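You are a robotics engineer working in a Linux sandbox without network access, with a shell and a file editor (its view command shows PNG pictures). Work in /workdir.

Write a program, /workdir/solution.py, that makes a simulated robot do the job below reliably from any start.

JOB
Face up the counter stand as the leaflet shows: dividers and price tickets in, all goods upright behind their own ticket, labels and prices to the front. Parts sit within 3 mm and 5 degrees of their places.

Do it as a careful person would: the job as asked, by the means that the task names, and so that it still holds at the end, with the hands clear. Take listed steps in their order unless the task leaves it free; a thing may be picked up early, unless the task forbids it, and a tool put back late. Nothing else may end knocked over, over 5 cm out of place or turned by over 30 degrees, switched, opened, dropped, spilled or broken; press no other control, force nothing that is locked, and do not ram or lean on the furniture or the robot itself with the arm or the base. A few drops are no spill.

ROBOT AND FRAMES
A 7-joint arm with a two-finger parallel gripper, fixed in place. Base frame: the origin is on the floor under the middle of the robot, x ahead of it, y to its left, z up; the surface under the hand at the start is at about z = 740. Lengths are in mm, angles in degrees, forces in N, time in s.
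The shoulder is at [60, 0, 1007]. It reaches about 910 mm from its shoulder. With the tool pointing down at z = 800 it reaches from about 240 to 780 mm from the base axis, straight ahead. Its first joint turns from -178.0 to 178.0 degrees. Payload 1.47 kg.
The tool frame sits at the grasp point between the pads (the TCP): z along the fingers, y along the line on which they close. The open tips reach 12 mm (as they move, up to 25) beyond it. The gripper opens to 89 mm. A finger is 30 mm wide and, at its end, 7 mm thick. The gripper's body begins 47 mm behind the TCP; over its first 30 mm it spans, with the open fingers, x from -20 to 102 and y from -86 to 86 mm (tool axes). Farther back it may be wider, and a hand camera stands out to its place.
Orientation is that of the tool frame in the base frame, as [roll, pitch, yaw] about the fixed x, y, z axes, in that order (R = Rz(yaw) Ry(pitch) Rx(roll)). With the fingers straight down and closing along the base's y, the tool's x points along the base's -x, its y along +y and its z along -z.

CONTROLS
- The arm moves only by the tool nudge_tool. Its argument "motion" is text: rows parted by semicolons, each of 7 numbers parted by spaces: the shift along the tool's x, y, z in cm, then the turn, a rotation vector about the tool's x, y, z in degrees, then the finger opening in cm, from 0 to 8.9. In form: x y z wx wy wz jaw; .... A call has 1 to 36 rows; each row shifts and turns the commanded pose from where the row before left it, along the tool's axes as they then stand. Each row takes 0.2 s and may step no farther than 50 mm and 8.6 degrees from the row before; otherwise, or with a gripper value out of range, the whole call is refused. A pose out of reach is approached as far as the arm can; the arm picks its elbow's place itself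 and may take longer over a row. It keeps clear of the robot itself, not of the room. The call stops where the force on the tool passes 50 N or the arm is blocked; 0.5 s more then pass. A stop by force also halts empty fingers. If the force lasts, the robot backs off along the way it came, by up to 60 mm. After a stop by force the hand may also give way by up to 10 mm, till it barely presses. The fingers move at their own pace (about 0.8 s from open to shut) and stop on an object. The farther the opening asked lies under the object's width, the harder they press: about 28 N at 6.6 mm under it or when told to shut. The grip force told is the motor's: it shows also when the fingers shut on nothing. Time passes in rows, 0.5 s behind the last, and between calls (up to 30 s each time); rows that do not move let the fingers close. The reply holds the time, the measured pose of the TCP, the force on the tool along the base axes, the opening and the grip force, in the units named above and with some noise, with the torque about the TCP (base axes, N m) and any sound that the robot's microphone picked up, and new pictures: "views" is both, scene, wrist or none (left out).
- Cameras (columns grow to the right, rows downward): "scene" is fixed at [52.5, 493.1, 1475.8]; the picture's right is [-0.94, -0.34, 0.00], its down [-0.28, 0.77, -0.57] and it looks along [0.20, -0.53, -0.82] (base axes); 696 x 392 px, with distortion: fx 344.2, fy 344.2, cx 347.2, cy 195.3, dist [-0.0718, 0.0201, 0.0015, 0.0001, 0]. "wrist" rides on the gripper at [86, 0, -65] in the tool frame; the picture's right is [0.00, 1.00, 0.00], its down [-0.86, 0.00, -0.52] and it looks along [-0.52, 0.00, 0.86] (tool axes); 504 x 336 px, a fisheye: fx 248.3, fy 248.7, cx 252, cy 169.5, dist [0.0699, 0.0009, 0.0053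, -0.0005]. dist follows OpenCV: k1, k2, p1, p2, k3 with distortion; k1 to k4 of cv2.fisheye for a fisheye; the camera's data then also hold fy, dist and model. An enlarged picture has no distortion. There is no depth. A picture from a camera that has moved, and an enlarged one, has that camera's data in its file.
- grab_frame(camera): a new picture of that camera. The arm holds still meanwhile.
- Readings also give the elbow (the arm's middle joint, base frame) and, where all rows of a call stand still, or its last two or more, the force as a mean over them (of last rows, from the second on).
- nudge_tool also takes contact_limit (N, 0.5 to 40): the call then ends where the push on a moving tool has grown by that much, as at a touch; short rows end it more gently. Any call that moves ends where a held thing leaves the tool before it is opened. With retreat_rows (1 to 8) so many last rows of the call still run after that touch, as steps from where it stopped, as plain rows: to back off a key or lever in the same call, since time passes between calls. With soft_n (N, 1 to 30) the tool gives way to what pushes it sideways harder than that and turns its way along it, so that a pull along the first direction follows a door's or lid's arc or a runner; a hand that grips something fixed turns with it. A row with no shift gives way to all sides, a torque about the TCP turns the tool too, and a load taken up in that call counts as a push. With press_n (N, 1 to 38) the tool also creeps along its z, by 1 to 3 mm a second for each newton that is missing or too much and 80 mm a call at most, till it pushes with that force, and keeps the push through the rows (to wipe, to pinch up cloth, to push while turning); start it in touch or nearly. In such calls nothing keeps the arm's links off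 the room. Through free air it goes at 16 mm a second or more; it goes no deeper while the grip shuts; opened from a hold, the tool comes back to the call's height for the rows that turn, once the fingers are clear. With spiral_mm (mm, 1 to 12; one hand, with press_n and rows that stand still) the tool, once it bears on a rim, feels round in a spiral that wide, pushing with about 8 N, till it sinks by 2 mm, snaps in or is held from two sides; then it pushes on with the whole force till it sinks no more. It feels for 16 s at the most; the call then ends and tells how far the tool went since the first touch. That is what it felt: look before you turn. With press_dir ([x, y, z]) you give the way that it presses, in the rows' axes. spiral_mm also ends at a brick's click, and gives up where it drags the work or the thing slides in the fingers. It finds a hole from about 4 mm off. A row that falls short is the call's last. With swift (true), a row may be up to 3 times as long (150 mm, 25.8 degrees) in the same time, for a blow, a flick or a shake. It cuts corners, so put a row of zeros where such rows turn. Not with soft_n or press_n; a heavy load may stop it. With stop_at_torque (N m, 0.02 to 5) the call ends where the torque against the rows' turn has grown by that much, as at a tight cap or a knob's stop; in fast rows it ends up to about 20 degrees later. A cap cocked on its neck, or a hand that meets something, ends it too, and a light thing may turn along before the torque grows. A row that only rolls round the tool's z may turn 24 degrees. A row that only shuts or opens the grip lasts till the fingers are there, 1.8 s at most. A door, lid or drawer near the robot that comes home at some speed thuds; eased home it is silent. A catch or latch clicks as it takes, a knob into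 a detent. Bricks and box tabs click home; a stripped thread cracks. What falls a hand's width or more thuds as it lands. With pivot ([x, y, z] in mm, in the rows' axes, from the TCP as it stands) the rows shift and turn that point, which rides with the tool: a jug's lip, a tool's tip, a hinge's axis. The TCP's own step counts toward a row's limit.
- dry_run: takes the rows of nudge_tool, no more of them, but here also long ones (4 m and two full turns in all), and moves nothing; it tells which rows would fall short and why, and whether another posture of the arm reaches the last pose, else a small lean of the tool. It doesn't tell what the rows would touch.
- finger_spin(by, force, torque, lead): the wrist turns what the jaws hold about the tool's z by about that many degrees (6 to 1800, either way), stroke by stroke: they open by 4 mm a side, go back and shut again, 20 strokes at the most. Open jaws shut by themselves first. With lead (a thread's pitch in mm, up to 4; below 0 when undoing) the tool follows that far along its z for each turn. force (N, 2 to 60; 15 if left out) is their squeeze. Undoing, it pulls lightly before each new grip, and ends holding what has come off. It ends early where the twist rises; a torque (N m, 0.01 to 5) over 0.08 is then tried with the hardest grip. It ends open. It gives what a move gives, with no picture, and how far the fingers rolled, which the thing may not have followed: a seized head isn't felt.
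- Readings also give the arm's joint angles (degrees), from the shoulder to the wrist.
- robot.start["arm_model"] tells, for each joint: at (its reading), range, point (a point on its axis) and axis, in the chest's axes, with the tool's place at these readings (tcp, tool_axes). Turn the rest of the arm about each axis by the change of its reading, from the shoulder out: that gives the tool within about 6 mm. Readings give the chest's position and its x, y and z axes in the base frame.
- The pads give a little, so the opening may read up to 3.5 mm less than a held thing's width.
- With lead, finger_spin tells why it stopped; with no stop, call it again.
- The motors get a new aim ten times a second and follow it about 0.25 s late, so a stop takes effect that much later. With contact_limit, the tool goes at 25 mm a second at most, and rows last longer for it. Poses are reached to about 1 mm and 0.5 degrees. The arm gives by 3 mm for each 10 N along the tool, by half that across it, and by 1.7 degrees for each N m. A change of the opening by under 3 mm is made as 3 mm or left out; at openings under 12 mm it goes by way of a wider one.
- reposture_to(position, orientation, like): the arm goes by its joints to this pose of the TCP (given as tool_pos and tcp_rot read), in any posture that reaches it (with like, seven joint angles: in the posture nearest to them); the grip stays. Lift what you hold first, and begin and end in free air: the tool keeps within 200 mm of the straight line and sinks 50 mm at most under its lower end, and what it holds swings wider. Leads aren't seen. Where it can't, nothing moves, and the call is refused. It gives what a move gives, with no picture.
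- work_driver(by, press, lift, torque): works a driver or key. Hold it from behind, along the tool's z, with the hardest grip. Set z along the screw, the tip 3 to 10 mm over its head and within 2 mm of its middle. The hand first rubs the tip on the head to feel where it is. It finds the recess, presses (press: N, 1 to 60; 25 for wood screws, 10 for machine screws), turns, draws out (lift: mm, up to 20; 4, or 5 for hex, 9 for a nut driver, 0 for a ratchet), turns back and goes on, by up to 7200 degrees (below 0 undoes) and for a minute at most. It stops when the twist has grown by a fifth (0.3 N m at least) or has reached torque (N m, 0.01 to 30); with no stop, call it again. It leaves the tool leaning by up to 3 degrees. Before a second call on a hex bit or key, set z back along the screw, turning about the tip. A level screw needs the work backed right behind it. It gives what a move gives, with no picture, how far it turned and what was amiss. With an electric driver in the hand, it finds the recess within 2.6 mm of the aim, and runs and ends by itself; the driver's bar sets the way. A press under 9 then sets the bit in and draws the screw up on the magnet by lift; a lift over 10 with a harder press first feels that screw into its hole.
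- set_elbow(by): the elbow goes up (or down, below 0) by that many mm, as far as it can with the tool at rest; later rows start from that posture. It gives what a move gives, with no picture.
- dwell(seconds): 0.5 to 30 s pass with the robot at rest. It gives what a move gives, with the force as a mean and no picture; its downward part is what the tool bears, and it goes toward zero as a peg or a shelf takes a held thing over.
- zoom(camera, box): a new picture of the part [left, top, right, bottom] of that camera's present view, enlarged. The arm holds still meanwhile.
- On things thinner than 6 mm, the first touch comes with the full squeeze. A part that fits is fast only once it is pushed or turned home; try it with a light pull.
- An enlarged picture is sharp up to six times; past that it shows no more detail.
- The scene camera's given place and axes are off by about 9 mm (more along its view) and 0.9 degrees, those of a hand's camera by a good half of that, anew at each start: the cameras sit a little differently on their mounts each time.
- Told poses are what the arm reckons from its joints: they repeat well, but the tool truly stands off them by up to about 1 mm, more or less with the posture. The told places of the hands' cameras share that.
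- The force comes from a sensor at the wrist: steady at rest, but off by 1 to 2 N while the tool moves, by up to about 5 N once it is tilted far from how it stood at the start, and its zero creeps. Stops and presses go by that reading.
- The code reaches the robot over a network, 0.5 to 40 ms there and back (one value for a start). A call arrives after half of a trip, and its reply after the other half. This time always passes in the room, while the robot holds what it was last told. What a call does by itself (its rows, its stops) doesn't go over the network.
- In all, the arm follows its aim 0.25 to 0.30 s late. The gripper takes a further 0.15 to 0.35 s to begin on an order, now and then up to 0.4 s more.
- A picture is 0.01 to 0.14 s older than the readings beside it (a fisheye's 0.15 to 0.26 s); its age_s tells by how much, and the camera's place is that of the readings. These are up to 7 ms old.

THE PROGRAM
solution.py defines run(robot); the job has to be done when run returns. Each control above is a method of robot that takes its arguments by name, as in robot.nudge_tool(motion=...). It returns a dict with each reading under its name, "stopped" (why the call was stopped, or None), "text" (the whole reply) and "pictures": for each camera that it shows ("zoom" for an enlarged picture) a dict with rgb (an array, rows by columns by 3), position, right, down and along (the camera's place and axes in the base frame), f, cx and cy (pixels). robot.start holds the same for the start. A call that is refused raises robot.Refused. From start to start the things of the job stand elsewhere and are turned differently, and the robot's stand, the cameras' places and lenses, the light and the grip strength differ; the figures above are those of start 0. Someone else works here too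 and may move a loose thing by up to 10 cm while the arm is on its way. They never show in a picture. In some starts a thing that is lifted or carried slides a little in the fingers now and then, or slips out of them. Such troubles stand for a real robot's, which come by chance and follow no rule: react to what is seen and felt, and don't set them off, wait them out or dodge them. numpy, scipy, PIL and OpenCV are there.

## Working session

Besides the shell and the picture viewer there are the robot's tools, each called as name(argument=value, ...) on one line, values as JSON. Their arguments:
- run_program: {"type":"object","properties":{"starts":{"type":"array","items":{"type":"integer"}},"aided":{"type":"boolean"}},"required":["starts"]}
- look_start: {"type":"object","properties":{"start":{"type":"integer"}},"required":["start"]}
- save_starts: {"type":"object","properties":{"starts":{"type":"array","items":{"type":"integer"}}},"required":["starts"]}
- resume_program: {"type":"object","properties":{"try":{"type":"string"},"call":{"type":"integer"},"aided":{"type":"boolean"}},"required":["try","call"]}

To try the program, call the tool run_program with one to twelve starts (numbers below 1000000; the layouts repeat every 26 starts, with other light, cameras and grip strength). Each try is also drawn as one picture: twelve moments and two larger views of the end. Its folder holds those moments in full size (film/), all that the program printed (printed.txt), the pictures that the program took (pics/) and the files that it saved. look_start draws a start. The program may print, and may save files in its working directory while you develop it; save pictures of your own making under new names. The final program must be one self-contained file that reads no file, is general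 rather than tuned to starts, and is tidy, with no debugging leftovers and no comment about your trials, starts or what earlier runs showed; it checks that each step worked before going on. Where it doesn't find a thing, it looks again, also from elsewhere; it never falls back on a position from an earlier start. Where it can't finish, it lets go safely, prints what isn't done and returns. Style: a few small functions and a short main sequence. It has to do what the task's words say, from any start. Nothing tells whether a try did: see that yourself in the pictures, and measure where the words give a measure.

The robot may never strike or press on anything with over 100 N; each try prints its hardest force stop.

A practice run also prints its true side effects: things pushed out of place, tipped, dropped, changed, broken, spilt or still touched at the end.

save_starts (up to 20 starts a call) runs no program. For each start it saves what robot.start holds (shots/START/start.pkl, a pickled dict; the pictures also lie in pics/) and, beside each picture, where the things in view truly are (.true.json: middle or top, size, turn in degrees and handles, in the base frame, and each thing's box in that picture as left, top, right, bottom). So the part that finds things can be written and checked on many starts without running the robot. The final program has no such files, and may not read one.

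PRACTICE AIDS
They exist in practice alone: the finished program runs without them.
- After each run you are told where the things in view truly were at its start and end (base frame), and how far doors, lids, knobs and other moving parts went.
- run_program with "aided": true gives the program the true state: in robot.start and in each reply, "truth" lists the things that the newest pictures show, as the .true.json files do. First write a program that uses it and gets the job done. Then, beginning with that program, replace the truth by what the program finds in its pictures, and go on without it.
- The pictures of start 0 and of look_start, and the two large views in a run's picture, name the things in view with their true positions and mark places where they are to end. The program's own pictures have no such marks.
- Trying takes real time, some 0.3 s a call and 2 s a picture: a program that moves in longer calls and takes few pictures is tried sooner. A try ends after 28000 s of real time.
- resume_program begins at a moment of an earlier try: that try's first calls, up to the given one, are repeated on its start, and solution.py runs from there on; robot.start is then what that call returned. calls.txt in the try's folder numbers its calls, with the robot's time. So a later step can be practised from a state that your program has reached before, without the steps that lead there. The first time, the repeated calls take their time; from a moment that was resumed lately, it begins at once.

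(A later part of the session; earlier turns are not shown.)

```bash
cd /workdir && wc -l dev/src/*.py && cat dev/src/a_geom.py dev/src/b_view.py dev/src/c_arm.py
```

```text
  159 dev/src/a_geom.py
  189 dev/src/b_view.py
  222 dev/src/c_arm.py
  203 dev/src/d_kinds.py
  228 dev/src/e_find.py
  139 dev/src/f_move.py
   89 dev/src/g_survey.py
  275 dev/src/h_hand.py
  173 dev/src/i_job.py
 1677 total
import collections
import contextlib
import copy
import dataclasses
import functools
import itertools

import cv2
import numpy as np
from scipy import ndimage, optimize, spatial
from scipy.spatial.transform import Rotation

# ---------------------------------------------------------------- geometry

X, Y, Z = np.eye(3)
inverse = np.linalg.inv


def unit(v):
    v = np.asarray(v, float)
    return v / np.maximum(np.linalg.norm(v, axis=-1, keepdims=True), 1e-9)


def frame(origin=(0, 0, 0), axes=None):
    pose = np.eye(4)
    pose[:3, 3] = origin
    if axes is not None:
        pose[:3, :3] = axes
    return pose


def turn(axis, degrees):
    return frame(axes=cv2.Rodrigues(np.radians(degrees) * np.asarray(axis, float))[0])


def flat(x, y, z, yaw):
    return frame((x, y, z)) @ turn(Z, yaw)


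def small(step):
    """The pose for a shift (mm) and a rotation vector (degrees)."""
    return frame(step[:3], cv2.Rodrigues(np.radians(step[3:6]))[0])


def step_between(a, b):
    """The shift and rotation vector, in the axes of pose a, that lead to pose b."""
    change = inverse(a) @ b
    return np.r_[change[:3, 3], Rotation.from_matrix(change[:3, :3]).as_rotvec(degrees=True)]


def apart(a, b):
    """Distance (mm) and angle (degrees) between two poses."""
    step = step_between(a, b)
    return np.linalg.norm(step[:3]), np.linalg.norm(step[3:])


def put(pose, points):
    """Points given in a pose's axes, in the axes that the pose is given in."""
    return np.asarray(points, float) @ pose[:3, :3].T + pose[:3, 3]


def put_each(poses, points):
    return points @ poses[:, :3, :3].transpose(0, 2, 1) + poses[:, None, :3, 3]


def heading(vector):
    return np.degrees(np.arctan2(vector[1], vector[0]))


def toward(degrees):
    angle = np.radians(degrees)
    return np.stack([np.cos(angle), np.sin(angle), 0 * angle], -1)


def wrap(degrees):
    return (degrees + 180) % 360 - 180


def grid(*axes):
    return np.stack(np.meshgrid(*axes, indexing="ij"), -1).reshape(-1, len(axes)).astype(float)


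def row_of_points(a, b, *extras):
    """Rows for points from a to b: the place, the direction from a to b, and the extras."""
    a, b = np.asarray(a, float), np.asarray(b, float)
    length = np.linalg.norm(b - a)
    count = int(np.clip(length ** 0.7, 1 if length < 2.7 else 5, 24))
    points = a + np.outer((np.arange(count) + 0.75) / (count + 0.5), b - a)
    return np.c_[points, np.tile(np.concatenate([unit(b - a), *extras]), (count, 1))]


class Solid:
    """A convex body, given by its corners."""

    def __init__(self, corners):
        hull = spatial.ConvexHull(np.asarray(corners, float))
        self.triangles = hull.points[hull.simplices]
        self.planes = np.unique(hull.equations.round(5), axis=0)
        self.hull = hull

    def rims(self):
        """Rows for points along the edges: place, direction, and the normals of the two faces that meet."""
        rows, normals = [], self.hull.equations[:, :3]
        for face, (corners, neighbours) in enumerate(zip(self.triangles, self.hull.neighbors)):
            for k, other in enumerate(neighbours):
                if other > face and normals[face] @ normals[other] < 0.9999:
                    rows.append(row_of_points(corners[k - 1], corners[k - 2], normals[face], normals[other]))
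        return np.concatenate(rows)

    @functools.cache
    def skin(self, spacing):
        """Points spread over the surface."""
        points = []
        for corners in self.triangles:
            steps = int(np.ptp(corners, axis=0).max() / spacing * 1.5) + 1
            mix = grid(range(steps + 1), range(steps + 1)) / steps
            points.append(np.c_[mix, 1 - mix.sum(1)][mix.sum(1) < 1.001] @ corners)
        points = np.concatenate([self.triangles.reshape(-1, 3)] + points)
        return points[np.unique((points / spacing).round(), axis=0, return_index=True)[1]]

    def depth(self, points):
        """How far the points lie outside of the body (below zero: inside)."""
        return (points @ self.planes[:, :3].T + self.planes[:, 3]).max(-1)

    def hides(self, points, eye, grow):
        """Whether the body, grown by a margin, stands between each point and the eye."""
        start = points @ self.planes[:, :3].T + self.planes[:, 3] - grow
        end = self.planes[:, :3] @ eye + self.planes[:, 3] - grow
        cross = start / np.where(np.abs(start - end) < 1e-9, 1e-9, start - end)
        enter = np.where((start > 0) & (end <= 0), cross, 0).max(1)
        leave = np.where((start <= 0) & (end > 0), cross, 1).min(1)
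        return (enter < leave) & ~((start > 0) & (end > 0)).any(1)


def box(xs, ys, zs):
    return Solid(grid(xs, ys, zs))


def slab(xs, outline):
    """A prism along x with an outline of (y, z) corners."""
    return Solid([(x, y, z) for x in xs for y, z in outline])


def lathe(outline, step=20):
    """A convex body of revolution about z with an outline of (radius, z) corners."""
    return Solid([r * way + z * Z for r, z in outline for way in toward(np.arange(0, 360, step))])


def clearance(points, bodies):
    """For each set of points, its least distance (up to 40 mm) from the (pose, solids) bodies."""
    least = np.full(points.shape[:-1], 40.0)
    for pose, solids in bodies:
        local = put(inverse(pose), points)
        corners = np.concatenate([solid.triangles.reshape(-1, 3) for solid in solids])
        near = ((local > corners.min(0) - 40) & (local < corners.max(0) + 40)).all(-1)
        for solid in solids if near.any() else ():
            least[near] = np.minimum(least[near], solid.depth(local[near]))
    return least.min(-1)
# ---------------------------------------------------------------- pictures

CAMERA = frame((86.2, -0.2, -64.4), np.c_[Y, unit((-0.8558, 0, -0.5173)), unit((-0.5173, 0, 0.8558))])


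class View:
    """A picture of the hand's camera. `told` is the camera's pose as the robot reports it."""

    def __init__(self, picture, mount, gap):
        rgb = picture["rgb"].astype(np.float32)
        self.log = np.log(cv2.GaussianBlur(rgb, (0, 0), 0.7) + 0.06 * rgb.mean() + 1)
        self.size = np.array(rgb.shape[1::-1])
        self.f = np.array([picture["f"], picture.get("fy", picture["f"])])
        self.centre = np.array([picture["cx"], picture["cy"]])
        self.dist = picture.get("dist")
        axes = Rotation.from_matrix(np.c_[picture["right"], picture["down"], picture["along"]])
        self.told = frame(picture["position"], axes.as_matrix())
        self.tool = self.told @ inverse(CAMERA)
        self.camera = self.told @ mount
        self.gap = gap

    @property
    def eye(self):
        return self.camera[:3, 3]

    def standing_out(self):
        """For each pixel, from 0 to 1, how much it differs from its wider surroundings."""
        around = cv2.medianBlur(np.clip(self.log * 45, 0, 255).astype(np.uint8), 2 * int(min(self.f[0] / 7, 120)) + 1)
        return np.clip(np.linalg.norm(self.log - around / 45, axis=2) / 0.25, 0, 1)

    def pixels(self, points, camera=None):
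        local = put(inverse(self.camera if camera is None else camera), points)
        if self.dist is None:
            return local[..., :2] / np.maximum(local[..., 2:], 1e-3) * self.f + self.centre
        radius = np.linalg.norm(local[..., :2], axis=-1, keepdims=True) + 1e-9
        angle = np.minimum(np.arctan2(radius, local[..., 2:]), 1.6)
        bent = angle * np.polyval([*self.dist[::-1], 1], angle ** 2)
        return local[..., :2] / radius * bent * self.f + self.centre

    def inside(self, pixels, border=2):
        return ((pixels >= border) & (pixels <= self.size - 1 - border)).all(-1)

    def px_per_mm(self, points):
        return self.f[0] / np.linalg.norm(points - self.eye, axis=-1)


def sample(image, pixels):
    """The image's values at an array of pixel positions."""
    rows = pixels.reshape(-1, 2).astype(np.float32)
    padded = np.zeros((-(-len(rows) // 1024) * 1024 or 1024, 2), np.float32)
    padded[:len(rows)] = rows
    values = cv2.remap(image, padded.reshape(-1, 1024, 2), None, cv2.INTER_LINEAR,
                       borderMode=cv2.BORDER_REPLICATE)
    return values.reshape(len(padded), -1)[:len(rows)].reshape(pixels.shape[:-1] + image.shape[2:])


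def hidden(points, eye, bodies, grow):
    """Which points are out of sight behind any of the (pose, solids) bodies."""
    near = points + unit(eye - points) * 0.7
    out = np.zeros(len(points), bool)
    for pose, solids in bodies:
        back = inverse(pose)
        local, local_eye = put(back, near), put(back, eye)
        for solid in solids:
            out |= solid.hides(local, local_eye, grow)
    return out


# ---------------------------------------------------------------- fitting models to edges
# An edge point is a row of 12 numbers: its place, the edge's direction, a direction across the edge,
# and how the colour changes that way (zeros where any change will do).

ANY, LIGHTER, DARKER = np.zeros(3), np.ones(3), -np.ones(3)


def edge(a, b, across, change):
    return row_of_points(a, b, across, unit(change))


def outline(solid, eye, change, creases=True):
    """The edges that a convex solid shows; `change` is the colour's change outward at its silhouette."""
    rims = solid.rims
    first, second = ((unit(eye - rims[:, :3]) * rims[:, k:k + 3]).sum(1) > 0.07 for k in (6, 9))
    sharp = creases & ((rims[:, 6:9] * rims[:, 9:]).sum(1) < 0.7)
    rows = np.c_[rims[:, :6], unit(rims[:, 6:9] + rims[:, 9:]), np.outer(first != second, unit(change))]
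    return rows[(first != second) | (first & sharp)]


def moved(pose, edges):
    return np.c_[put(pose, edges[:, :3]), edges[:, 3:6] @ pose[:3, :3].T, edges[:, 6:9] @ pose[:3, :3].T, edges[:, 9:]]


def mirrored(edges):
    return np.r_[edges, edges * np.r_[np.tile([-1, 1, 1], 3), np.ones(3)]]


def edge_strength(view, pixels, normal, offsets, change):
    """How strongly the picture shows each edge at offsets (pixels) along its normal."""
    line = pixels[:, None] + offsets[..., None] * normal[:, None]
    along = normal[:, None, ::-1] * (1, -1)
    half = np.maximum(offsets[:, 1] - offsets[:, 0], 1.0)[:, None, None] * normal[:, None]
    slope = np.mean([sample(view.log, line + half + k * along) - sample(view.log, line - half + k * along)
                     for k in (-3, -1, 1, 3)], 0)
    signed = np.where(change.any(1)[:, None], (slope * change[:, None]).sum(2), np.inf)
    return np.minimum(2 * signed, np.linalg.norm(slope, axis=2)) * view.inside(line, 3)


def probe(view, edges, pose, nudged, reach, count=41):
    """Look across the edges, `reach` mm each way.

    Returns for each edge point the offsets looked at (mm), the edge's strength there,
    and how far the edge shifts when the pose changes to each of the nudged ones."""
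    points = put(pose, edges[:, :3])
    pixels, scale = view.pixels(points), view.px_per_mm(points)[:, None]
    normal = unit(view.pixels(put(pose, edges[:, :3] + 0.2 * edges[:, 3:6])) - pixels)[:, ::-1] * (1, -1)
    across = view.pixels(put(pose, edges[:, :3] + 0.2 * edges[:, 6:9])) - pixels
    normal *= np.where((normal * across).sum(1) < 0, -1, 1)[:, None]
    offsets = np.maximum(reach, 2.7 / scale) * np.linspace(-1, 1, count)
    shifts = ((view.pixels(put_each(nudged, edges[:, :3])) - pixels) * normal).sum(2).T / scale
    return offsets, edge_strength(view, pixels, normal, offsets * scale, edges[:, 9:]), shifts


def merits(offsets, strength, shifts):
    """For each edge point and each of its shifts, how well the picture shows an edge there."""
    merit = ndimage.maximum_filter1d(np.sqrt(np.clip(strength - 0.03, 0, 0.3)), 3, axis=1)
    merit = np.pad(ndimage.gaussian_filter1d(merit, 1.0, axis=1), ((0, 0), (1, 1)), "mean")
    index = (shifts / offsets[:, -1:] + 1) * (offsets.shape[1] // 2) + 1.5
    return np.take_along_axis(merit, np.clip(index, 0, offsets.shape[1] + 1).astype(int), 1)


def vote(offsets, strength, slopes, spread, reach):
    """Of many steps tried, the one that lays the most edges on edges of the picture."""
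    sizes = np.minimum(spread, 0.8 * reach / (np.percentile(np.abs(slopes), 80, axis=0) + 1e-6))
    tries = np.random.default_rng(0).uniform(-1, 1, (5000, len(sizes)))
    some = slice(None, None, len(slopes) // 400 + 1)
    merit = merits(offsets[some], strength[some], slopes[some] @ (tries * sizes).T).mean(0)
    return sizes * tries[(merit * (1 - 0.1 * (tries ** 2).mean(1))).argmax()]


def peaks(offsets, strength):
    """The offset of the likeliest edge in each row, and a weight from 0 to 1."""
    inner = strength[:, 1:-1]
    tops = (inner >= strength[:, :-2]) & (inner > strength[:, 2:]) & (inner > 0.04)
    merit = tops * np.sqrt(np.abs(inner)) * (1 - 0.5 * np.linspace(-1, 1, inner.shape[1]) ** 2)
    rows, best = np.arange(len(inner)), merit.argmax(1) + 1
    before, here, after = (strength[rows, best + k] for k in (-1, 0, 1))
    between = np.clip(0.5 * (before - after) / np.minimum(before + after - 2 * here, -1e-6), -0.5, 0.5)
    return offsets[rows, best] + between * offsets[:, -1] / 20, np.clip(here / 0.2, 0, 1) * tops.any(1)


def settle(miss, weight, slopes, state, spread, scale):
    """The step that best takes up the misses (mm), and what is left of them. Outliers count for little.

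    Blur makes all things look a little thicker or thinner, which is solved for on the side."""
    slopes, state, spread = np.c_[slopes, scale], np.r_[state, 0], np.r_[spread, 2]
    trust = min(1.0, 100 / max(weight.sum(), 1)) / np.maximum(scale, 0.3) ** 2
    step = np.zeros(len(state))
    for _ in range(6):
        pull = trust * weight / (1 + ((miss - slopes @ step) / scale) ** 2)
        normal = slopes.T @ (slopes * pull[:, None]) + np.diag((spread / 2) ** -2.0)
        step = np.linalg.solve(normal, slopes.T @ (pull * miss) - state / (spread / 2) ** 2)
    return step[:-1], miss - slopes @ step


def align(edges_in, views, poses_for, spread, reach):
    """Fit unknowns, each within about its spread, so that a model's edges lie on those of the pictures.

    poses_for(unknowns) gives the model's pose for each view and edges_in(view, pose) its edges in sight.
    The first three unknowns are a shift. Returns them all, and the support: the share of the edges
    that bear the shift out, along its worst axis."""
    spread, state = np.asarray(spread, float), np.zeros(len(spread))
    for reach in [r for r in (reach, reach / 2.5) if r > 2.5] + [2.5, 1.5, 1.0, 0.8]:
        nudged = np.array([poses_for(state + 0.01 * d) for d in np.eye(len(state))])
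        probes = [probe(view, edges, pose, nudged[:, i], reach)
                  for i, (view, pose) in enumerate(zip(views, poses_for(state)))
                  if len(edges := edges_in(view, pose))]
        if sum(len(found[0]) for found in probes) < 12:
            return state, 0.0
        offsets, strength, shifts = map(np.concatenate, zip(*probes))
        miss, weight = peaks(offsets, strength)
        if reach > 2.5:
            state = state + vote(offsets, strength, shifts / 0.01, spread, reach)
        else:
            step, miss = settle(miss, weight, shifts / 0.01, state, spread, offsets[:, -1] / 4)
            state = state + step
    found = (weight > 0.25) & (np.abs(miss) < offsets[:, -1] * 0.45)
    bearing = (shifts[:, :3 if spread[2] > 2.9 else 2] / 0.01) ** 2 + 6 / len(found)
    return state, (found @ bearing / bearing.sum(0)).min()
# ---------------------------------------------------------------- the arm

OPEN = 89.0
MAST = (-100, 180)  # The robot's own camera mast stands behind its shoulder.
HAND_BODY = [Solid(np.r_[grid((-22, 22), (-53, 53), [-47]), grid((-36, 36), (-53, 53), (-90, -150))]),
             box((-62, -30), (-25, 25), (-133, -82)),
             lathe([(50, -150), (50, -300)]),
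             Solid(np.r_[grid((77, 102), (-15, 15), [-52]), grid((75, 118), (-15, 15), (-75, -110))]),
             box((30, 90), (-6, 6), (-150, -95))]


class Trouble(Exception):
    """A step did not work out; the job goes on from a new look at things."""


class Lost(Trouble):
    """A thing is not where it was thought to be."""

    def __init__(self, thing):
        super().__init__(f"the {thing.kind.name} is not where it was")
        self.thing = thing


class Missing(Trouble):
    """A thing was looked for everywhere in vain."""


class TooFar(Trouble):
    """A place in the stand is beyond the arm's reach."""


def tip_reach(gap):
    """How far the finger tips reach beyond the TCP at this opening."""
    return np.sqrt(55 ** 2 - (gap / 2 - 10) ** 2) - 29.8


@functools.cache
def fingers(gap):
    """The fingers and their links at an opening, in the tool's axes."""
    pad, tip = gap / 2, tip_reach(gap)
    elbow = (53 + 0.4 * gap, -36 - 0.0042 * gap ** 2)
    outlines = [(15.5, [(pad, tip), (pad + 7, tip), (pad + 7, tip - 40), (pad, tip - 40)]),
                (12, [(pad + 7, tip - 8), (pad + 14, tip - 8), (pad + 17, tip - 55), (pad + 3, tip - 55)]),
                (15, [(pad + 17, tip - 44), elbow, (elbow[0], elbow[1] - 14), (20, -60), (pad + 3, tip - 44)])]
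    return [slab((-half, half), [(side * y, z) for y, z in outline]) for half, outline in outlines for side in (1, -1)]


@functools.cache
def hand_points(gap):
    return np.concatenate([s.skin(7) for s in fingers(gap)] + [s.skin(16) for s in HAND_BODY])


def hand_pose(position, camera_side, lean=0.0):
    """The fingers point down, the camera is toward the heading `camera_side`, and the hand leans that way."""
    return flat(*position, camera_side) @ turn(X, 180) @ turn(Y, -lean)


def look_pose(target, camera_side, lean, distance):
    """The tool's pose that has the camera look at a point, over the fingers, from a distance."""
    pose = hand_pose((0, 0, 0), camera_side, lean)
    return frame(target - put(pose @ CAMERA, unit((0, -0.12, 1)) * distance)) @ pose


class Kinematics:
    """Forward and inverse kinematics for many postures at once; angles in degrees."""

    def __init__(self, start):
        model, chest = start["arm_model"], np.array(start["chest axes"])
        self.rest, self.limits = np.array(model["at"]), np.array(model["range"])
        self.points = np.array(model["point"]) @ chest + start["chest position"]
        self.axes = unit(np.array(model["axis"]) @ chest)
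        self.tool = measured_pose(start)
        self.shoulder = self.points[1]

    def forward(self, joints):
        """The tool's poses, and a point on each joint's axis with its direction."""
        pose = np.tile(np.eye(4), (len(joints), 1, 1))
        points, axes = [], []
        for point, axis, angle in zip(self.points, self.axes, np.radians(joints - self.rest).T):
            points.append(pose[:, :3, :3] @ point + pose[:, :3, 3])
            axes.append(pose[:, :3, :3] @ axis)
            link = np.tile(np.eye(4), (len(joints), 1, 1))
            link[:, :3, :3] = Rotation.from_rotvec(np.outer(angle, axis)).as_matrix()
            link[:, :3, 3] = point - link[:, :3, :3] @ point
            pose = pose @ link
        return pose @ self.tool, np.stack(points, 1), np.stack(axes, 1)

    def elbow_room(self, joints):
        """How far the elbow keeps from the mast."""
        return np.linalg.norm(self.forward(joints)[1][:, 2:4, :2] - MAST, axis=2).min(1) - 82

    def solve(self, goals, near=None):
        """Elbow-up postures for the goals (reached from `near`, if given), and which of them are usable."""
        goals = np.asarray(goals).reshape(-1, 4, 4)
        joints = np.tile([0.0, 10, 0, 100, 0, 70, 0], (len(goals), 1))
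        joints[:, 0] = heading((goals[:, :3, 3] - self.shoulder).T)
        joints[:, 6] = wrap(joints[:, 0] - heading(goals[:, :3, 1].T) - 90)
        if near is not None:
            joints[:] = near
        for count in range(36):
            poses, points, axes = self.forward(joints)
            twist = Rotation.from_matrix(goals[:, :3, :3] @ poses[:, :3, :3].transpose(0, 2, 1)).as_rotvec()
            miss = np.c_[(goals[:, :3, 3] - poses[:, :3, 3]) / 300, twist]
            slopes = np.concatenate([np.cross(axes, poses[:, None, :3, 3] - points) / 300, axes], 2)
            liking = np.zeros_like(joints)
            if near is None and count < 30:
                liking[:, 2] = -0.25 * joints[:, 2]
                liking[:, 6] = -2.0 * (count > 8) * (joints[:, 6] - np.clip(joints[:, 6], -150, 150))
            wanted = miss - np.einsum("nji,nj->ni", slopes, np.radians(liking))
            gain = np.linalg.solve(slopes.transpose(0, 2, 1) @ slopes + 1e-3 * np.eye(6), wanted[..., None])
            step = liking + np.degrees(slopes @ gain)[..., 0]
            joints += step * np.minimum(1, 25 / (np.abs(step).max(1, keepdims=True) + 1e-9))
            joints[:, 3] = np.maximum(joints[:, 3], 30)
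            if near is None:
                joints[:, 6] = wrap(joints[:, 6])
        free = ((joints > self.limits[:, 0] + 3) & (joints < self.limits[:, 1] - 3)).all(1)
        steady = (joints[:, 3] > 32) & (np.abs(joints[:, 5]) > 12)
        return joints, free & steady & (np.abs(miss).max(1) < 2e-3) & (self.elbow_room(joints) > 12)


def strain(joints):
    """How awkward postures are: a swung-out elbow, a stretched arm, or a wrist near its stops."""
    return (np.abs(joints[:, 2]) / 30 + np.maximum(np.abs(joints[:, 6]) - 150, 0) / 15
            + np.where(joints[:, 3] > 36, np.maximum(55 - joints[:, 3], 0) / 12, np.inf)
            + np.maximum(joints[:, 3] - 155, 0) / 10
            + np.maximum(30 - joints[:, 5], 0) / 10 + np.maximum(np.abs(joints[:, 4]) - 90, 0) / 30)


def tall(joints):
    """A posture near this one with the tool high and the upper arm upright, so that the elbow passes the mast."""
    return joints[0] + joints[2], 0, 0, 100, 0, 80, joints[6]


def measured_pose(reading):
    return frame(reading["tool_pos"], Rotation.from_euler("xyz", reading["tcp_rot"], degrees=True).as_matrix())


class Arm:
    """Moves the tool and takes pictures."""

    def __init__(self, robot):
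        self.robot, self.reading = robot, robot.start
        self.kinematics = Kinematics(robot.start)
        self.jaw = OPEN
        self.mount = np.eye(4)
        self.wide = View(robot.start["pictures"]["wrist"], self.mount, self.gap)

    @property
    def pose(self):
        return measured_pose(self.reading)

    @property
    def gap(self):
        return round(self.reading["finger_gap"])

    @property
    def joints(self):
        return np.array(self.reading["joint angles"])

    @property
    def force(self):
        return np.array(self.reading["wrist_force"])

    def call(self, control, **arguments):
        try:
            return getattr(self.robot, control)(**arguments)
        except self.robot.Refused as refusal:
            raise Trouble(f"the robot refused {control}: {refusal}") from refusal

    def send(self, steps, **options):
        """Run steps (mm and degrees, in the tool's axes), then let the arm come to rest."""
        steps = list(steps) + [np.zeros(6)] * 2
        for first in range(0, len(steps), 36):
            rows = [np.r_[step[:3] / 10, step[3:], self.jaw / 10] for step in steps[first:first + 36]]
            motion = "; ".join(" ".join(f"{value:.4f}" for value in row) for row in rows)
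            self.reading = self.call("nudge_tool", motion=motion, **options)
            if self.reading["stopped"]:
                return False
        return True

    def glide(self, *goals, stride=25.0, **options):
        """Go straight from pose to pose, `stride` mm a row. Returns whether nothing stopped the move."""
        stations = [self.pose]
        for goal in goals:
            start, whole = stations[-1], step_between(stations[-1], goal)
            count = int(max(np.linalg.norm(whole[:3]) / stride, np.linalg.norm(whole[3:]) / 6)) + 1
            stations += [start @ small(whole * k / count) for k in range(1, count + 1)]
        return self.send([step_between(a, b) for a, b in itertools.pairwise(stations)], **options)

    def set_jaw(self, opening):
        self.jaw = float(np.clip(opening, 0, OPEN))
        self.send([np.zeros(6)] * (3 + int(abs(self.jaw - self.gap) / 25)))

    def swing(self, joints, leg=50.0):
        """Go by the joints to a posture, in legs of so many degrees, or shorter ones where these are refused."""
        start = self.joints
        legs = int((np.abs(joints - start) * (1, 1, 1, 1, 1, 1, 0.62)).max() / leg) + 1
        for posture in np.linspace(start, joints, legs + 1)[1:]:
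            goal = self.kinematics.forward(posture[None])[0][0]
            orientation = Rotation.from_matrix(goal[:3, :3]).as_euler("xyz", degrees=True)
            try:
                self.reading = self.call("reposture_to", position=goal[:3, 3].tolist(),
                                         orientation=orientation.tolist(), like=posture.tolist())
            except Trouble:
                if leg < 10:
                    raise
                return self.swing(joints, leg / 2.5)
            self.check()

    def check(self):
        if self.reading["stopped"]:
            raise Trouble(f"a move was stopped: {self.reading['stopped']}")

    def snap(self, points=None):
        """A picture of the whole view, or an enlarged one of the part that holds these points."""
        if points is None:
            return View(self.call("grab_frame", camera="wrist")["pictures"]["wrist"], self.mount, self.gap)
        pixels = self.wide.pixels(points, self.pose @ CAMERA @ self.mount)
        size = self.wide.size
        low, high = np.clip(pixels.min(0) - 6, 0, size - 40), np.clip(pixels.max(0) + 6, 40, size)
        corners = np.r_[low, np.maximum(high, low + 40)].astype(int).tolist()
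        return View(self.call("zoom", camera="wrist", box=corners)["pictures"]["zoom"], self.mount, self.gap)
```

```bash
cd /workdir && cat dev/src/d_kinds.py dev/src/e_find.py
```

```text
# ---------------------------------------------------------------- the things of the job
# Each stands on its origin with z up. Goods and the stand have their front toward -y; plates are thin along x.
# A way in is a list of poses, relative to the place, each with how far short of it a touch may end the move.

TABLE = 740.0
RACK = 21  # The racks hide the plates up to this height.
WHITE = np.log([235.0, 235, 235])


def chroma(colour):
    """A log colour without its brightness."""
    return colour - colour.mean(-1, keepdims=True)


Grip = collections.namedtuple("Grip", "pose width cost")


def grip_at(tip, camera_side, lean, width, cost):
    """The grip that has the finger tips at this point when they are shut on this width."""
    return Grip(hand_pose(tip, camera_side, lean) @ frame(-tip_reach(width) * Z), width, cost)


class Stand:
    name, colour, middle = "stand", np.log([40.0, 115, 75]), 55 * Z
    rests, turns, marks = [frame()], [0], grid((-60, 60), [40], [30])
    solids = [box((-140, 140), (-80, 80), (0, 12)), box((-140, 140), (-80, -77.5), (0, 15.2)),
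              box((-140, 140), (-68, -64), (0, 23)), box((-140, 140), (76, 80), (0, 124.5)),
              *[slab((side * 136.3, side * 139.7), [(-64, 0), (-64, 30), (16, 86), (76, 86), (76, 0)])
                for side in (1, -1)],
              *[box((x - 31.2, x + 31.2), (6.3, 76), (0, 54)) for x in (-102, -34, 34, 102)]]
    faces = np.c_[grid(range(-130, 131, 10), [75.9], (62, 75, 88)), np.tile(-Y, (81, 1))]
    grips = [grip_at((x, y, z), side, lean, 3.4, y > 0) for x in (-138, 138) for y, z in ((40, 66), (-25, 36))
             for side, lean in ((-90, 0), (-90, 20), (90, 0), (90, -20))]

    def __init__(self):
        green = WHITE - self.colour
        self.header = mirrored(np.r_[edge((0, 75.8, 93.3), (134, 75.8, 93.3), -Z, green),
                                     edge((0, 75.8, 122.8), (134, 75.8, 122.8), Z, green),
                                     edge((135.9, 75.8, 95), (135.9, 75.8, 121), X, green),
                                     edge((0, 80, 125), (138, 80, 125), Z - Y, LIGHTER)])
        self.wall = box((-140.1, 140.1), (75.9, 80.1), (0, 125))
        rows = [edge((0, -67.8, 23.15), (134, -67.8, 23.15), Y + Z, LIGHTER),
                edge((0, -63.8, 23.15), (134, -63.8, 23.15), Z - Y, LIGHTER),
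                edge((0, -80.5, 15.7), (138, -80.5, 15.7), Y + Z, ANY)]
        for x, side in ((2.4, 1), (65.6, -1), (70.4, 1)):
            rows += [edge((x, 9, 54.65), (x, 72, 54.65), side * X + Z, LIGHTER),
                     edge((x, 6, 16), (x, 6, 50), side * X, LIGHTER)]
        for x in (34, 102):
            rows += [edge((x - 26, 6, 56.6), (x + 26, 6, 56.6), Y + Z, ANY),
                     edge((x - 24, -71.7, 14), (x + 24, -71.7, 14), Y + Z, LIGHTER),
                     edge((x - 24, -76.05, 14), (x + 24, -76.05, 14), Z - Y, LIGHTER)]
            rows += [edge((x + 26.5 * side, -75.3, 14), (x + 26.5 * side, -72.5, 14), Z + side * X, LIGHTER)
                     for side in (1, -1)]
        for x, side in ((140.05, -1), (136.4, 1)):
            rows += [edge((x, 20, 86.4), (x, 72, 86.4), side * X + Z, LIGHTER),
                     edge((x, -60, 33.7), (x, 12, 83.55), side * X + Z, LIGHTER)]
        self.rows = mirrored(np.concatenate(rows))

    def edges(self, eye, printed):
        return np.r_[self.rows, self.header if eye[1] < 60 else outline(self.wall, eye, ANY, False)]

    def pattern(self, rest):
        """Points in the thing, points just beside them outside of it, and which of the first are coloured."""
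        header = grid(np.linspace(-128, 128, 9), [75.8], (100, 116))
        ends = grid((-128, 128), [75.8], (100, 108, 116))
        return (np.r_[header, ends], np.r_[header + (header - (0, 75.8, 108)) * (0, 0, 2.5), ends * (1.15, 1, 1)],
                np.ones(24, bool))


class Part:
    """What dividers, tickets and goods share."""

    def pattern(self, rest):
        """Points in the thing, points just beside them outside of it, and which of the first are coloured."""
        up = rest[2, :3]
        solids = self.outlined[:1] if up[2] > 0.9 else self.outlined
        rims = [outline(solid, 3000 * up + self.middle + (9, 7, 5), ANY, False) for solid in solids]
        rims = [rows[(rows[:, 6:9] @ up > -0.1) & (np.abs(rows[:, 3:6] @ up) < 0.8)] for rows in rims]
        rims = [rows[::len(rows) // 16 + 1] for rows in rims]
        rows = np.concatenate(rims)
        outward = unit(rows[:, 6:9] - np.outer(rows[:, 6:9] @ up, up))
        inner = rows[:, :3] - min(5, self.width / 2) * outward - up
        return inner, rows[:, :3] + self.margin * outward, np.arange(len(rows)) < len(rims[0])


class Plate(Part):
    """A divider, or a ticket with a white price field on its +x face."""
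    rests, margin, marks = [frame(5 * Z)], 13, grid([0], (-20, 20), [28])

    def __init__(self, name, colour, width, corners, tips, way_in, price=None):
        self.name, self.colour, self.width, self.price = name, np.log(colour), width, price
        self.solids = self.outlined = [slab((-width / 2, width / 2), corners)]
        self.middle = self.solids[0].hull.points.mean(0)
        self.way_in = way_in
        self.turns = (0, 180) if price else (0,)
        face = grid([width / 2], range(-24, 25, 2), np.arange(17, 37, 1.5))
        self.faces = np.concatenate([np.c_[face, np.tile(X, (len(face), 1))] * (s, s, 1, s, s, 1) for s in (1, -1)])
        self.grips = [grip_at((0, y, z + abs(lean) / 4), side, lean, width, abs(lean) / 10)
                      for side, (y, z) in zip((90, -90), tips) for lean in range(-40, 41, 10)]

    def paint(self, points):
        half, low, high = self.price
        field = (points[:, 0] > 0) & (np.abs(points[:, 1]) < half) & (points[:, 2] > low) & (points[:, 2] < high)
        return np.where(field[:, None], 0.7 * WHITE + 0.3 * self.colour, self.colour)

    def edges(self, eye, printed):
        rows = [outline(self.solids[0], eye, -chroma(self.colour))]
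        if printed and unit(eye - self.middle)[0] > 0.2:
            half, low, high = self.price
            corners = np.array([(self.width / 2, y, z) for y, z in ((-half, low), (-half, high), (half, high), (half, low))])
            rows += [edge(a, b, np.cross(b - a, X), self.colour - WHITE) for a, b in zip(corners, np.roll(corners, 1, 0))]
        return np.concatenate(rows)


class Good(Part):
    """A jar or a bottle: a coloured cap, a coloured label with a white field in front and a white label behind."""
    turns, margin = range(0, 360, 3), 6
    way_in = [(frame(18 * Z), 0), (frame(-2.5 * Z), 8)]

    def __init__(self, name, colour, filling, body, cap, labels, name_span):
        """Labels are given as bottom, top and half of the angle that they span."""
        self.name, self.colour, self.filling = name, np.log(colour), np.log(filling)
        self.labels, self.name_span = labels, name_span
        self.radius, (cap_radius, height) = body[0][0], cap[-1]
        self.width, self.middle, self.marks = 2 * self.radius, height / 2 * Z, np.outer((0.4, 0.9), height * Z)
        self.solids, self.outlined = ([lathe(cap, step), lathe(body, step)] for step in (20, 5))
        self.rests = [frame(3 * Z), frame((self.radius + 3) * Z) @ turn(Y, 90)]
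        angle, z = grid(range(0, 360, 3), np.arange(labels[0][0] + 1, labels[0][1] - 1, 1.5)).T
        self.faces = np.c_[(self.radius + 0.3) * toward(angle) + np.outer(z, Z), toward(angle)]
        self.grips = [grip_at((height - depth) * Z, side, lean, 2 * cap_radius, abs(lean) / 10 + 6 - depth / 5)
                      for depth in (29, 22, 15) for side in range(0, 360, 15) for lean in (-32, -22, -11, 0, 11, 22, 32)]
        self.grips += [grip_at(0.42 * height * Z - 5 * np.sign(lean) * toward(side), side, lean, self.width, 5)
                       for side in range(0, 360, 10) for lean in (40, 50, 70, 90, 110, -70, -90, -110)]

    def paint(self, points):
        angle, z = wrap(heading(points.T) + 90), points[:, 2]
        label, field, back = self.labels
        low, high = field[:2]
        writing = [(label, 0), (field, 1), ((low + 3.8, high - 3.7, 43), 0.65), ((high + 4.1, high + 9.4, 33), 0.4),
                   ((low - 8.5, low - 2.2, self.name_span), 0.45), ((low - 15.6, low - 11.4, 18), 0.25)]
        patches = [(0, patch, white * WHITE + (1 - white) * self.colour) for patch, white in writing]
        patches += [(180, back, WHITE), (180, (back[0] + 3, back[0] + 16, 28), WHITE - 0.6),
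                    (180, (back[1] - 9, back[1] - 4, 28), WHITE - 0.4)]
        colours = np.tile(self.filling, (len(points), 1))
        for middle, (bottom, top, half), colour in patches:
            colours[(np.abs(wrap(angle - middle)) < half) & (z > bottom) & (z < top)] = colour
        return colours

    def edges(self, eye, printed):
        body = outline(self.outlined[1], eye, ANY, False)
        cap = outline(self.outlined[0], eye, ANY if printed else -chroma(self.colour), False)
        rows = [cap, body[np.abs(body[:, 5]) > 0.5]]
        changes = (-chroma(self.colour), self.colour - WHITE, DARKER)
        for (low, high, half), middle, change in zip(self.labels, (-90, -90, 90), changes) if printed else ():
            angles = middle + np.arange(8 - half, half - 7, 5)
            border = [np.c_[self.radius * toward(angles) + z * Z, toward(angles + 90),
                            np.tile(np.r_[side * Z, unit(change)], (len(angles), 1))]
                      for z, side in ((low, -1), (high, 1))]
            for side in (1, -1):
                foot = self.radius * toward(middle + side * half)
                border.append(edge(foot + (low + 3) * Z, foot + (high - 3) * Z,
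                                   toward(middle + side * (half + 90)), change))
            border = np.concatenate(border)
            rows.append(border[(unit(border[:, :2]) * unit(eye[:2] - border[:, :2])).sum(1) > 0.25])
        return np.concatenate(rows)


def bottle(name, colour, filling):
    return Good(name + " bottle", colour, filling, [(23.1, 0), (23.1, 99), (12, 123)], [(14.9, 130.5), (14.9, 149.2)],
                [(34.3, 90.8, 72.6), (52.4, 76.2, 58.8), (39.2, 80.2, 39.5)], 51)


def jar(name, colour, name_span):
    return Good(name + " jar", colour, (190, 190, 190), [(25.1, 0), (25.1, 81)], [(25.6, 86.5), (25.6, 101.3)],
                [(20.3, 75.9, 72), (38.4, 62.1, 58.3), (26, 66, 40)], name_span)


def ticket(name, colour):
    return Plate(name + " ticket", colour, 3, grid((-26, 26), (0, 38)), [(0, 20.5)] * 2,
                 [(frame(18 * Z), 0), (frame(-0.5 * Z), 5.5)], price=(15.7, 11.3, 26))


def nose_down(y, z, degrees):
    """A divider's pose, relative to its place, with its heel shifted so far and its nose lowered."""
    return frame((0, 69 + y, z)) @ turn(X, degrees) @ frame(-69 * Y)


TEAL, ORANGE, BLUE, RED = (45, 115, 130), (215, 145, 50), (70, 110, 210), (195, 70, 60)
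STAND = Stand()
DIVIDER = Plate("divider", (110, 152, 129), 4, [(-69, 0), (69, 0), (69, 85), (10, 85), (-69, 30)], [(14, 50), (24, 56)],
                [(nose_down(-3, 68, 13), 0), (nose_down(0, 34, 13), 5)])
TICKETS = [ticket("soy sauce", TEAL), ticket("vinegar", ORANGE), ticket("sugar", BLUE), ticket("salt", RED)]
GOODS = [bottle("soy sauce", TEAL, (55, 55, 55)), bottle("vinegar", ORANGE, (115, 85, 55)),
         jar("sugar", BLUE, 42), jar("salt", RED, 30)]

# What goes where on the stand, ranked by the leaflet's steps. In each row the low jars go in before the bottles.
Place = dataclasses.make_dataclass("Place", ["name", "kind", "pose", "rank"], eq=False)
LANES = (-102, -34, 34, 102)
PLACES = ([Place(f"divider {k + 1}", DIVIDER, flat(x, 6, 12, 0), 2) for k, x in enumerate((-68, 0, 68))]
          + [Place(kind.name, kind, flat(x, -73.9, 6, -90), 3) for kind, x in zip(TICKETS, LANES)]
          + [Place(f"{row} {kind.name}", kind, flat(x, y, z, 0), step + 0.5 * ("bottle" in kind.name))
             for step, row, y, z in ((4, "back", 41, 57.5), (5, "front", -29, 12.5))
             for kind, x in zip(GOODS, LANES)])
# ---------------------------------------------------------------- finding and measuring

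FOUND = 0.06  # The least merit of a find.
SEEN = 0.5  # The least share of a thing's edges that a picture has to bear out.


class Thing:
    """A thing of the job and what is known of it."""

    def __init__(self, kind, pose):
        self.kind, self.pose = kind, pose
        self.faced = False
        self.held = False
        self.disturbed = False
        self.place = None
        self.taken_from = None
        self.views = []

    @property
    def upright(self):
        return self.pose[2, 2] > 0.8

    @property
    def middle(self):
        return put(self.pose, self.kind.middle)

    @property
    def body(self):
        return self.pose, self.kind.solids

    def corners(self, margin):
        """The corners of a box round the thing."""
        points = np.concatenate([solid.hull.points for solid in self.kind.solids])
        return put(self.pose, grid(*zip(points.min(0) - margin, points.max(0) + margin)))

    def shown(self, eye, others):
        """The share of its faces that an eye sees squarely enough, past other bodies."""
        faces = self.kind.faces[::17]
        facing = (unit(put(inverse(self.pose), eye) - faces[:, :3]) * faces[:, 3:]).sum(1) > 0.3
        return np.mean(facing & ~hidden(put(self.pose, faces[:, :3]), eye, others, 2))


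def in_sight(view, points, thing, pose, others):
    """Which of these points of a thing the picture shows."""
    points = put(pose, points)
    return (view.inside(view.pixels(points), 5) & ~hidden(points, view.eye, [(pose, thing.kind.solids)], -0.3)
            & ~hidden(points, view.eye, others, 0.5)
            & ~hidden(points, view.eye, [(view.tool, fingers(view.gap) + HAND_BODY[:1])], 0 if thing.held else 4))


def edges_in_sight(thing, others, view, pose):
    edges = thing.kind.edges(put(inverse(pose), view.eye), thing.faced)
    if isinstance(thing.kind, Plate) and thing.upright:
        edges = edges[put(pose, edges[:, :3])[:, 2] > TABLE + RACK]
        alike = [body for body in others if body[1] is thing.kind.solids]
        edges[hidden(3 * put(pose, edges[:, :3]) - 2 * view.eye, view.eye, alike, 0), 9:] = ANY
    return edges[in_sight(view, edges[:, :3], thing, pose, others)]


def faces_in_sight(thing, view, others):
    faces = thing.kind.faces
    ray = unit(put(inverse(thing.pose), view.eye) - faces[:, :3])
    facing = (ray * faces[:, 3:]).sum(1) > np.maximum(0.45 * np.linalg.norm(ray[:, :2], axis=1), 0.15)
    return faces[facing & in_sight(view, faces[:, :3], thing, thing.pose, others), :3]


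def read_print(thing, view, others):
    """Turn the thing about its axis so that its labels or its price lie as in the picture, if that is clear.

    A thing that has been put in its place is taken to face the right way unless the picture speaks against it."""
    points, turns = faces_in_sight(thing, view, others), np.array(thing.kind.turns)
    if len(turns) < 2 or len(points) < (120 if thing.place else 0.17 * len(thing.kind.faces)):
        return
    columns = np.unique(points[:, :2].round(1), axis=0, return_inverse=True)[1].ravel()

    def contrasts(colours):
        """Shade and gloss change round a thing, so brightness counts only within each upright line."""
        light = colours.mean(1)
        light -= (np.bincount(columns, light) / np.bincount(columns))[columns]
        values = np.r_[light, 0.75 * chroma(colours - colours.mean(0)).ravel()]
        return values / np.sqrt(values @ values + 0.05 ** 2 * len(light))

    blurred = cv2.GaussianBlur(view.log, (0, 0), 0.7 * view.px_per_mm(thing.middle))
    seen = contrasts(sample(blurred, view.pixels(put(thing.pose, points))))
    scores = np.array([seen @ contrasts(thing.kind.paint(put(turn(Z, -angle), points))) for angle in turns])
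    best, behind = turns[scores.argmax()], scores.max() - scores
    as_placed = thing.place and behind[0] < 0.05
    clear = (behind >= np.clip((np.abs(wrap(turns - best)) - 15) / 250, 0, 0.08)).all()
    if scores.max() > 0.25 and (as_placed or clear):
        thing.pose, thing.faced = thing.pose @ turn(Z, 0 if as_placed else best), True


def best_pose(edges_in, pose, views, axes, spread):
    """The pose, within a spread along and about these axes, at which a model's edges are seen, and their support.

    Edges close by are taken unless those farther off bear it out clearly better."""
    start = inverse(axes) @ pose
    near, far = (align(edges_in, views, lambda step: [axes @ small(step) @ start] * len(views), spread, reach)
                 for reach in (0, max(1.3 * max(spread[:3]), spread[4])))
    step, support = far if far[1] > near[1] + 0.05 else near
    return axes @ small(step) @ start, support


def fit(thing, views, others, axes, spread):
    """Move the thing to where its edges are. Returns their support."""
    thing.pose, support = best_pose(functools.partial(edges_in_sight, thing, others), thing.pose, views, axes, spread)
    return support


def slide(thing, view, others, axes):
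    """Let a held thing slide down, and swing about the y of these axes, as far as the picture suggests.

    Long slides and wide swings are unlikely, except that a divider's nose sinks as it slides."""
    edges = edges_in_sight(thing, others, view, thing.pose)
    if not len(edges):
        return
    drops, swings = grid(np.arange(-1, 22, 0.5), np.arange(-9, 9.1, 0.5)).T
    poses = np.array([axes @ small([0, 0, -drop, 0, swing, 0]) @ inverse(axes) @ thing.pose
                      for drop, swing in zip(drops, swings)])
    nose_down = (thing.kind is DIVIDER) & (swings * (thing.pose[:3, 0] @ axes[:3, 1]) > 0)
    odd_swing = np.maximum(np.abs(swings) - np.abs(drops) * np.where(nose_down, 0.5, 0.15), 0)
    doubt = 0.01 * np.clip(drops, 0, 2) + 0.004 * (drops + np.abs(swings)) + 0.03 * odd_swing
    offsets, strength, shifts = probe(view, edges, thing.pose, poses, 24, 161)
    thing.pose = poses[np.argmax(np.average(merits(offsets, strength, shifts), 0, shifts.std(1)) - doubt)]


def measure_resting(thing, views, others, reach):
    """Measure a thing that rests within `reach` mm of where it is thought to be. Returns the support."""
    axes = flat(*thing.middle, heading(thing.pose[:3, 0 if thing.upright else 2]))
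    rolls = 0.01 if thing.upright or not thing.faced else 6
    turns = 0.01 if isinstance(thing.kind, Good) and thing.upright and not thing.faced else 8
    height = 0.3 if thing.place or isinstance(thing.kind, Plate) else reach / 3
    spread = np.array((reach, reach, height, rolls, 0.01, turns))
    if thing.place and isinstance(thing.kind, Plate):
        spread = np.array((1, 1, reach, reach / 2, 1.5, 0.7))
    askew = copy.copy(thing)
    support = fit(thing, views, others, axes, spread)
    if thing.disturbed or thing.place and support < 0.6:
        tips = (0, 0.7, 1.5, 1.2, 0.6, 0) if thing.upright else (0, 0, 2, 0, 2, 0)
        for _ in range(2):
            freer = fit(askew, views, others, axes, np.maximum(spread, reach * np.array(tips)))
        if freer > support + 0.1:
            thing.pose, support = askew.pose, freer
    return support


def colour_map(view, kind, white, bodies):
    """For each pixel its colour and how much it stands out as the kind's; NaN on the bodies and the fingers."""
    wanted, shown = chroma(kind.colour), chroma(view.log - white)
    along = shown @ unit(wanted)
    aside = np.linalg.norm(shown - along[..., None] * unit(wanted), axis=2) / (0.3 * np.abs(along) + 0.03)
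    like = np.clip(2.5 * along / np.linalg.norm(wanted) - 0.5, 0, 1) / (1 + aside ** 4) * view.standing_out
    if isinstance(kind, Plate):
        like = ndimage.maximum_filter(like, 2 * round(view.f[0] / 250) + 1)
    mask = np.pad(np.zeros(view.size[::-1] - 2, np.uint8), 1, constant_values=1)
    for pose, solids in [(view.tool, fingers(view.gap))] + bodies:
        for solid in solids:
            pixels = view.pixels(put(pose, solid.skin(20)))
            if view.inside(pixels).any():
                cv2.fillConvexPoly(mask, cv2.convexHull(np.clip(pixels, -4000, 4000).astype(np.int32)), 1)
    return np.where(cv2.dilate(mask, None)[..., None], np.nan, np.dstack([view.log, like])).astype(np.float32)


def known_mean(values, doubt):
    """The mean over the first and last axes of the values that are known, drawn toward zero where few are."""
    return np.nansum(values, (0, -1)) / (np.isfinite(values).sum((0, -1)) + doubt * values.shape[-1])


def likeness(maps, spots, inner, outer, coloured):
    """How well the pictures show a pattern, coloured within and different without, at each spot."""
    within, differs = np.full((2, len(maps), len(spots), len(inner)), np.nan)
    for k, (view, image) in enumerate(maps):
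        near = view.inside(view.pixels(spots + inner.mean(0)), -40)
        inside, outside = (sample(image, view.pixels(spots[near, None] + points)) for points in (inner, outer))
        contrast = np.minimum(np.linalg.norm((inside - outside)[..., :3], axis=2) / 0.4, 1)
        within[k, near] = inside[..., 3]
        differs[k, near] = np.where(coloured, 1 - outside[..., 3] * (1 - 0.7 * contrast), contrast)
    return known_mean(within[..., coloured], 0.4) * known_mean(differs, 0.05) ** 2


def search_area(known):
    """Spots on the counter within reach, but none far behind the stand, where the leaflet shows drawings of it all."""
    spots = grid(np.arange(-300, 950, 4), np.arange(-900, 900, 4), [TABLE])
    spots = spots[np.hypot(spots[:, 0] - 60, spots[:, 1]) < 880]
    for stand in (thing for thing in known if thing.kind is STAND):
        spots = spots[(spots - stand.middle) @ toward(heading(stand.middle)) < 140]
    return spots


def guesses(kind, maps, area):
    """Poses at which the pictures show the kind's colour in the kind's shape, with a score, the best first."""
    scores, poses = [], []
    for rest in kind.rests:
        inner, outer, coloured = kind.pattern(rest)
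        inner, outer = put(rest, inner), put(rest, outer)
        key = inner[coloured].mean(0)
        shown = known_mean(np.array([sample(image, view.pixels(area + key[2] * Z))[:, 3:] for view, image in maps]), 0.4)
        order = np.argsort(-shown)[:4000]
        spots = area[order[shown[order] > 0.2]]
        for yaw in [0] if isinstance(kind, Good) and rest[2, 2] > 0.9 else range(0, 360, 4):
            turned = turn(Z, yaw) @ frame(-key * (1, 1, 0))
            scores.append(likeness(maps, spots, put(turned, inner), put(turned, outer), coloured))
            poses.append(np.tile(turned @ rest, (len(spots), 1, 1)))
            poses[-1][:, :3, 3] += spots
    scores, poses = np.concatenate(scores), np.concatenate(poses)
    marks = put_each(poses, kind.marks)
    while len(scores) and scores.max() > 0.08:
        best = scores.argmax()
        yield scores[best], poses[best]
        scores[np.linalg.norm(marks - marks[best], axis=2).max(1) < 20] = 0


def find(kind, views, white, known, reach=8):
    """The things of a kind that the pictures seem to show besides the known things, with a merit, the best first."""
    alike = [thing.body for thing in known if unit(chroma(thing.kind.colour)) @ unit(chroma(kind.colour)) > 0.9]
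    bodies = [thing.body for thing in known]
    maps = [(view, colour_map(view, kind, white, alike)) for view in views]
    found = []
    for score, pose in itertools.islice(guesses(kind, maps, search_area(known)), 7):
        thing = Thing(kind, pose)
        merit = score ** 2 * measure_resting(thing, views, bodies, reach) * (1 if thing.upright else 0.65)
        if merit > FOUND and clearance(put(thing.pose, kind.marks)[None], bodies)[0] > 5:
            found.append((merit, thing))
    return best_first(found)


def best_first(found):
    return sorted(found, key=lambda pair: -pair[0])
```

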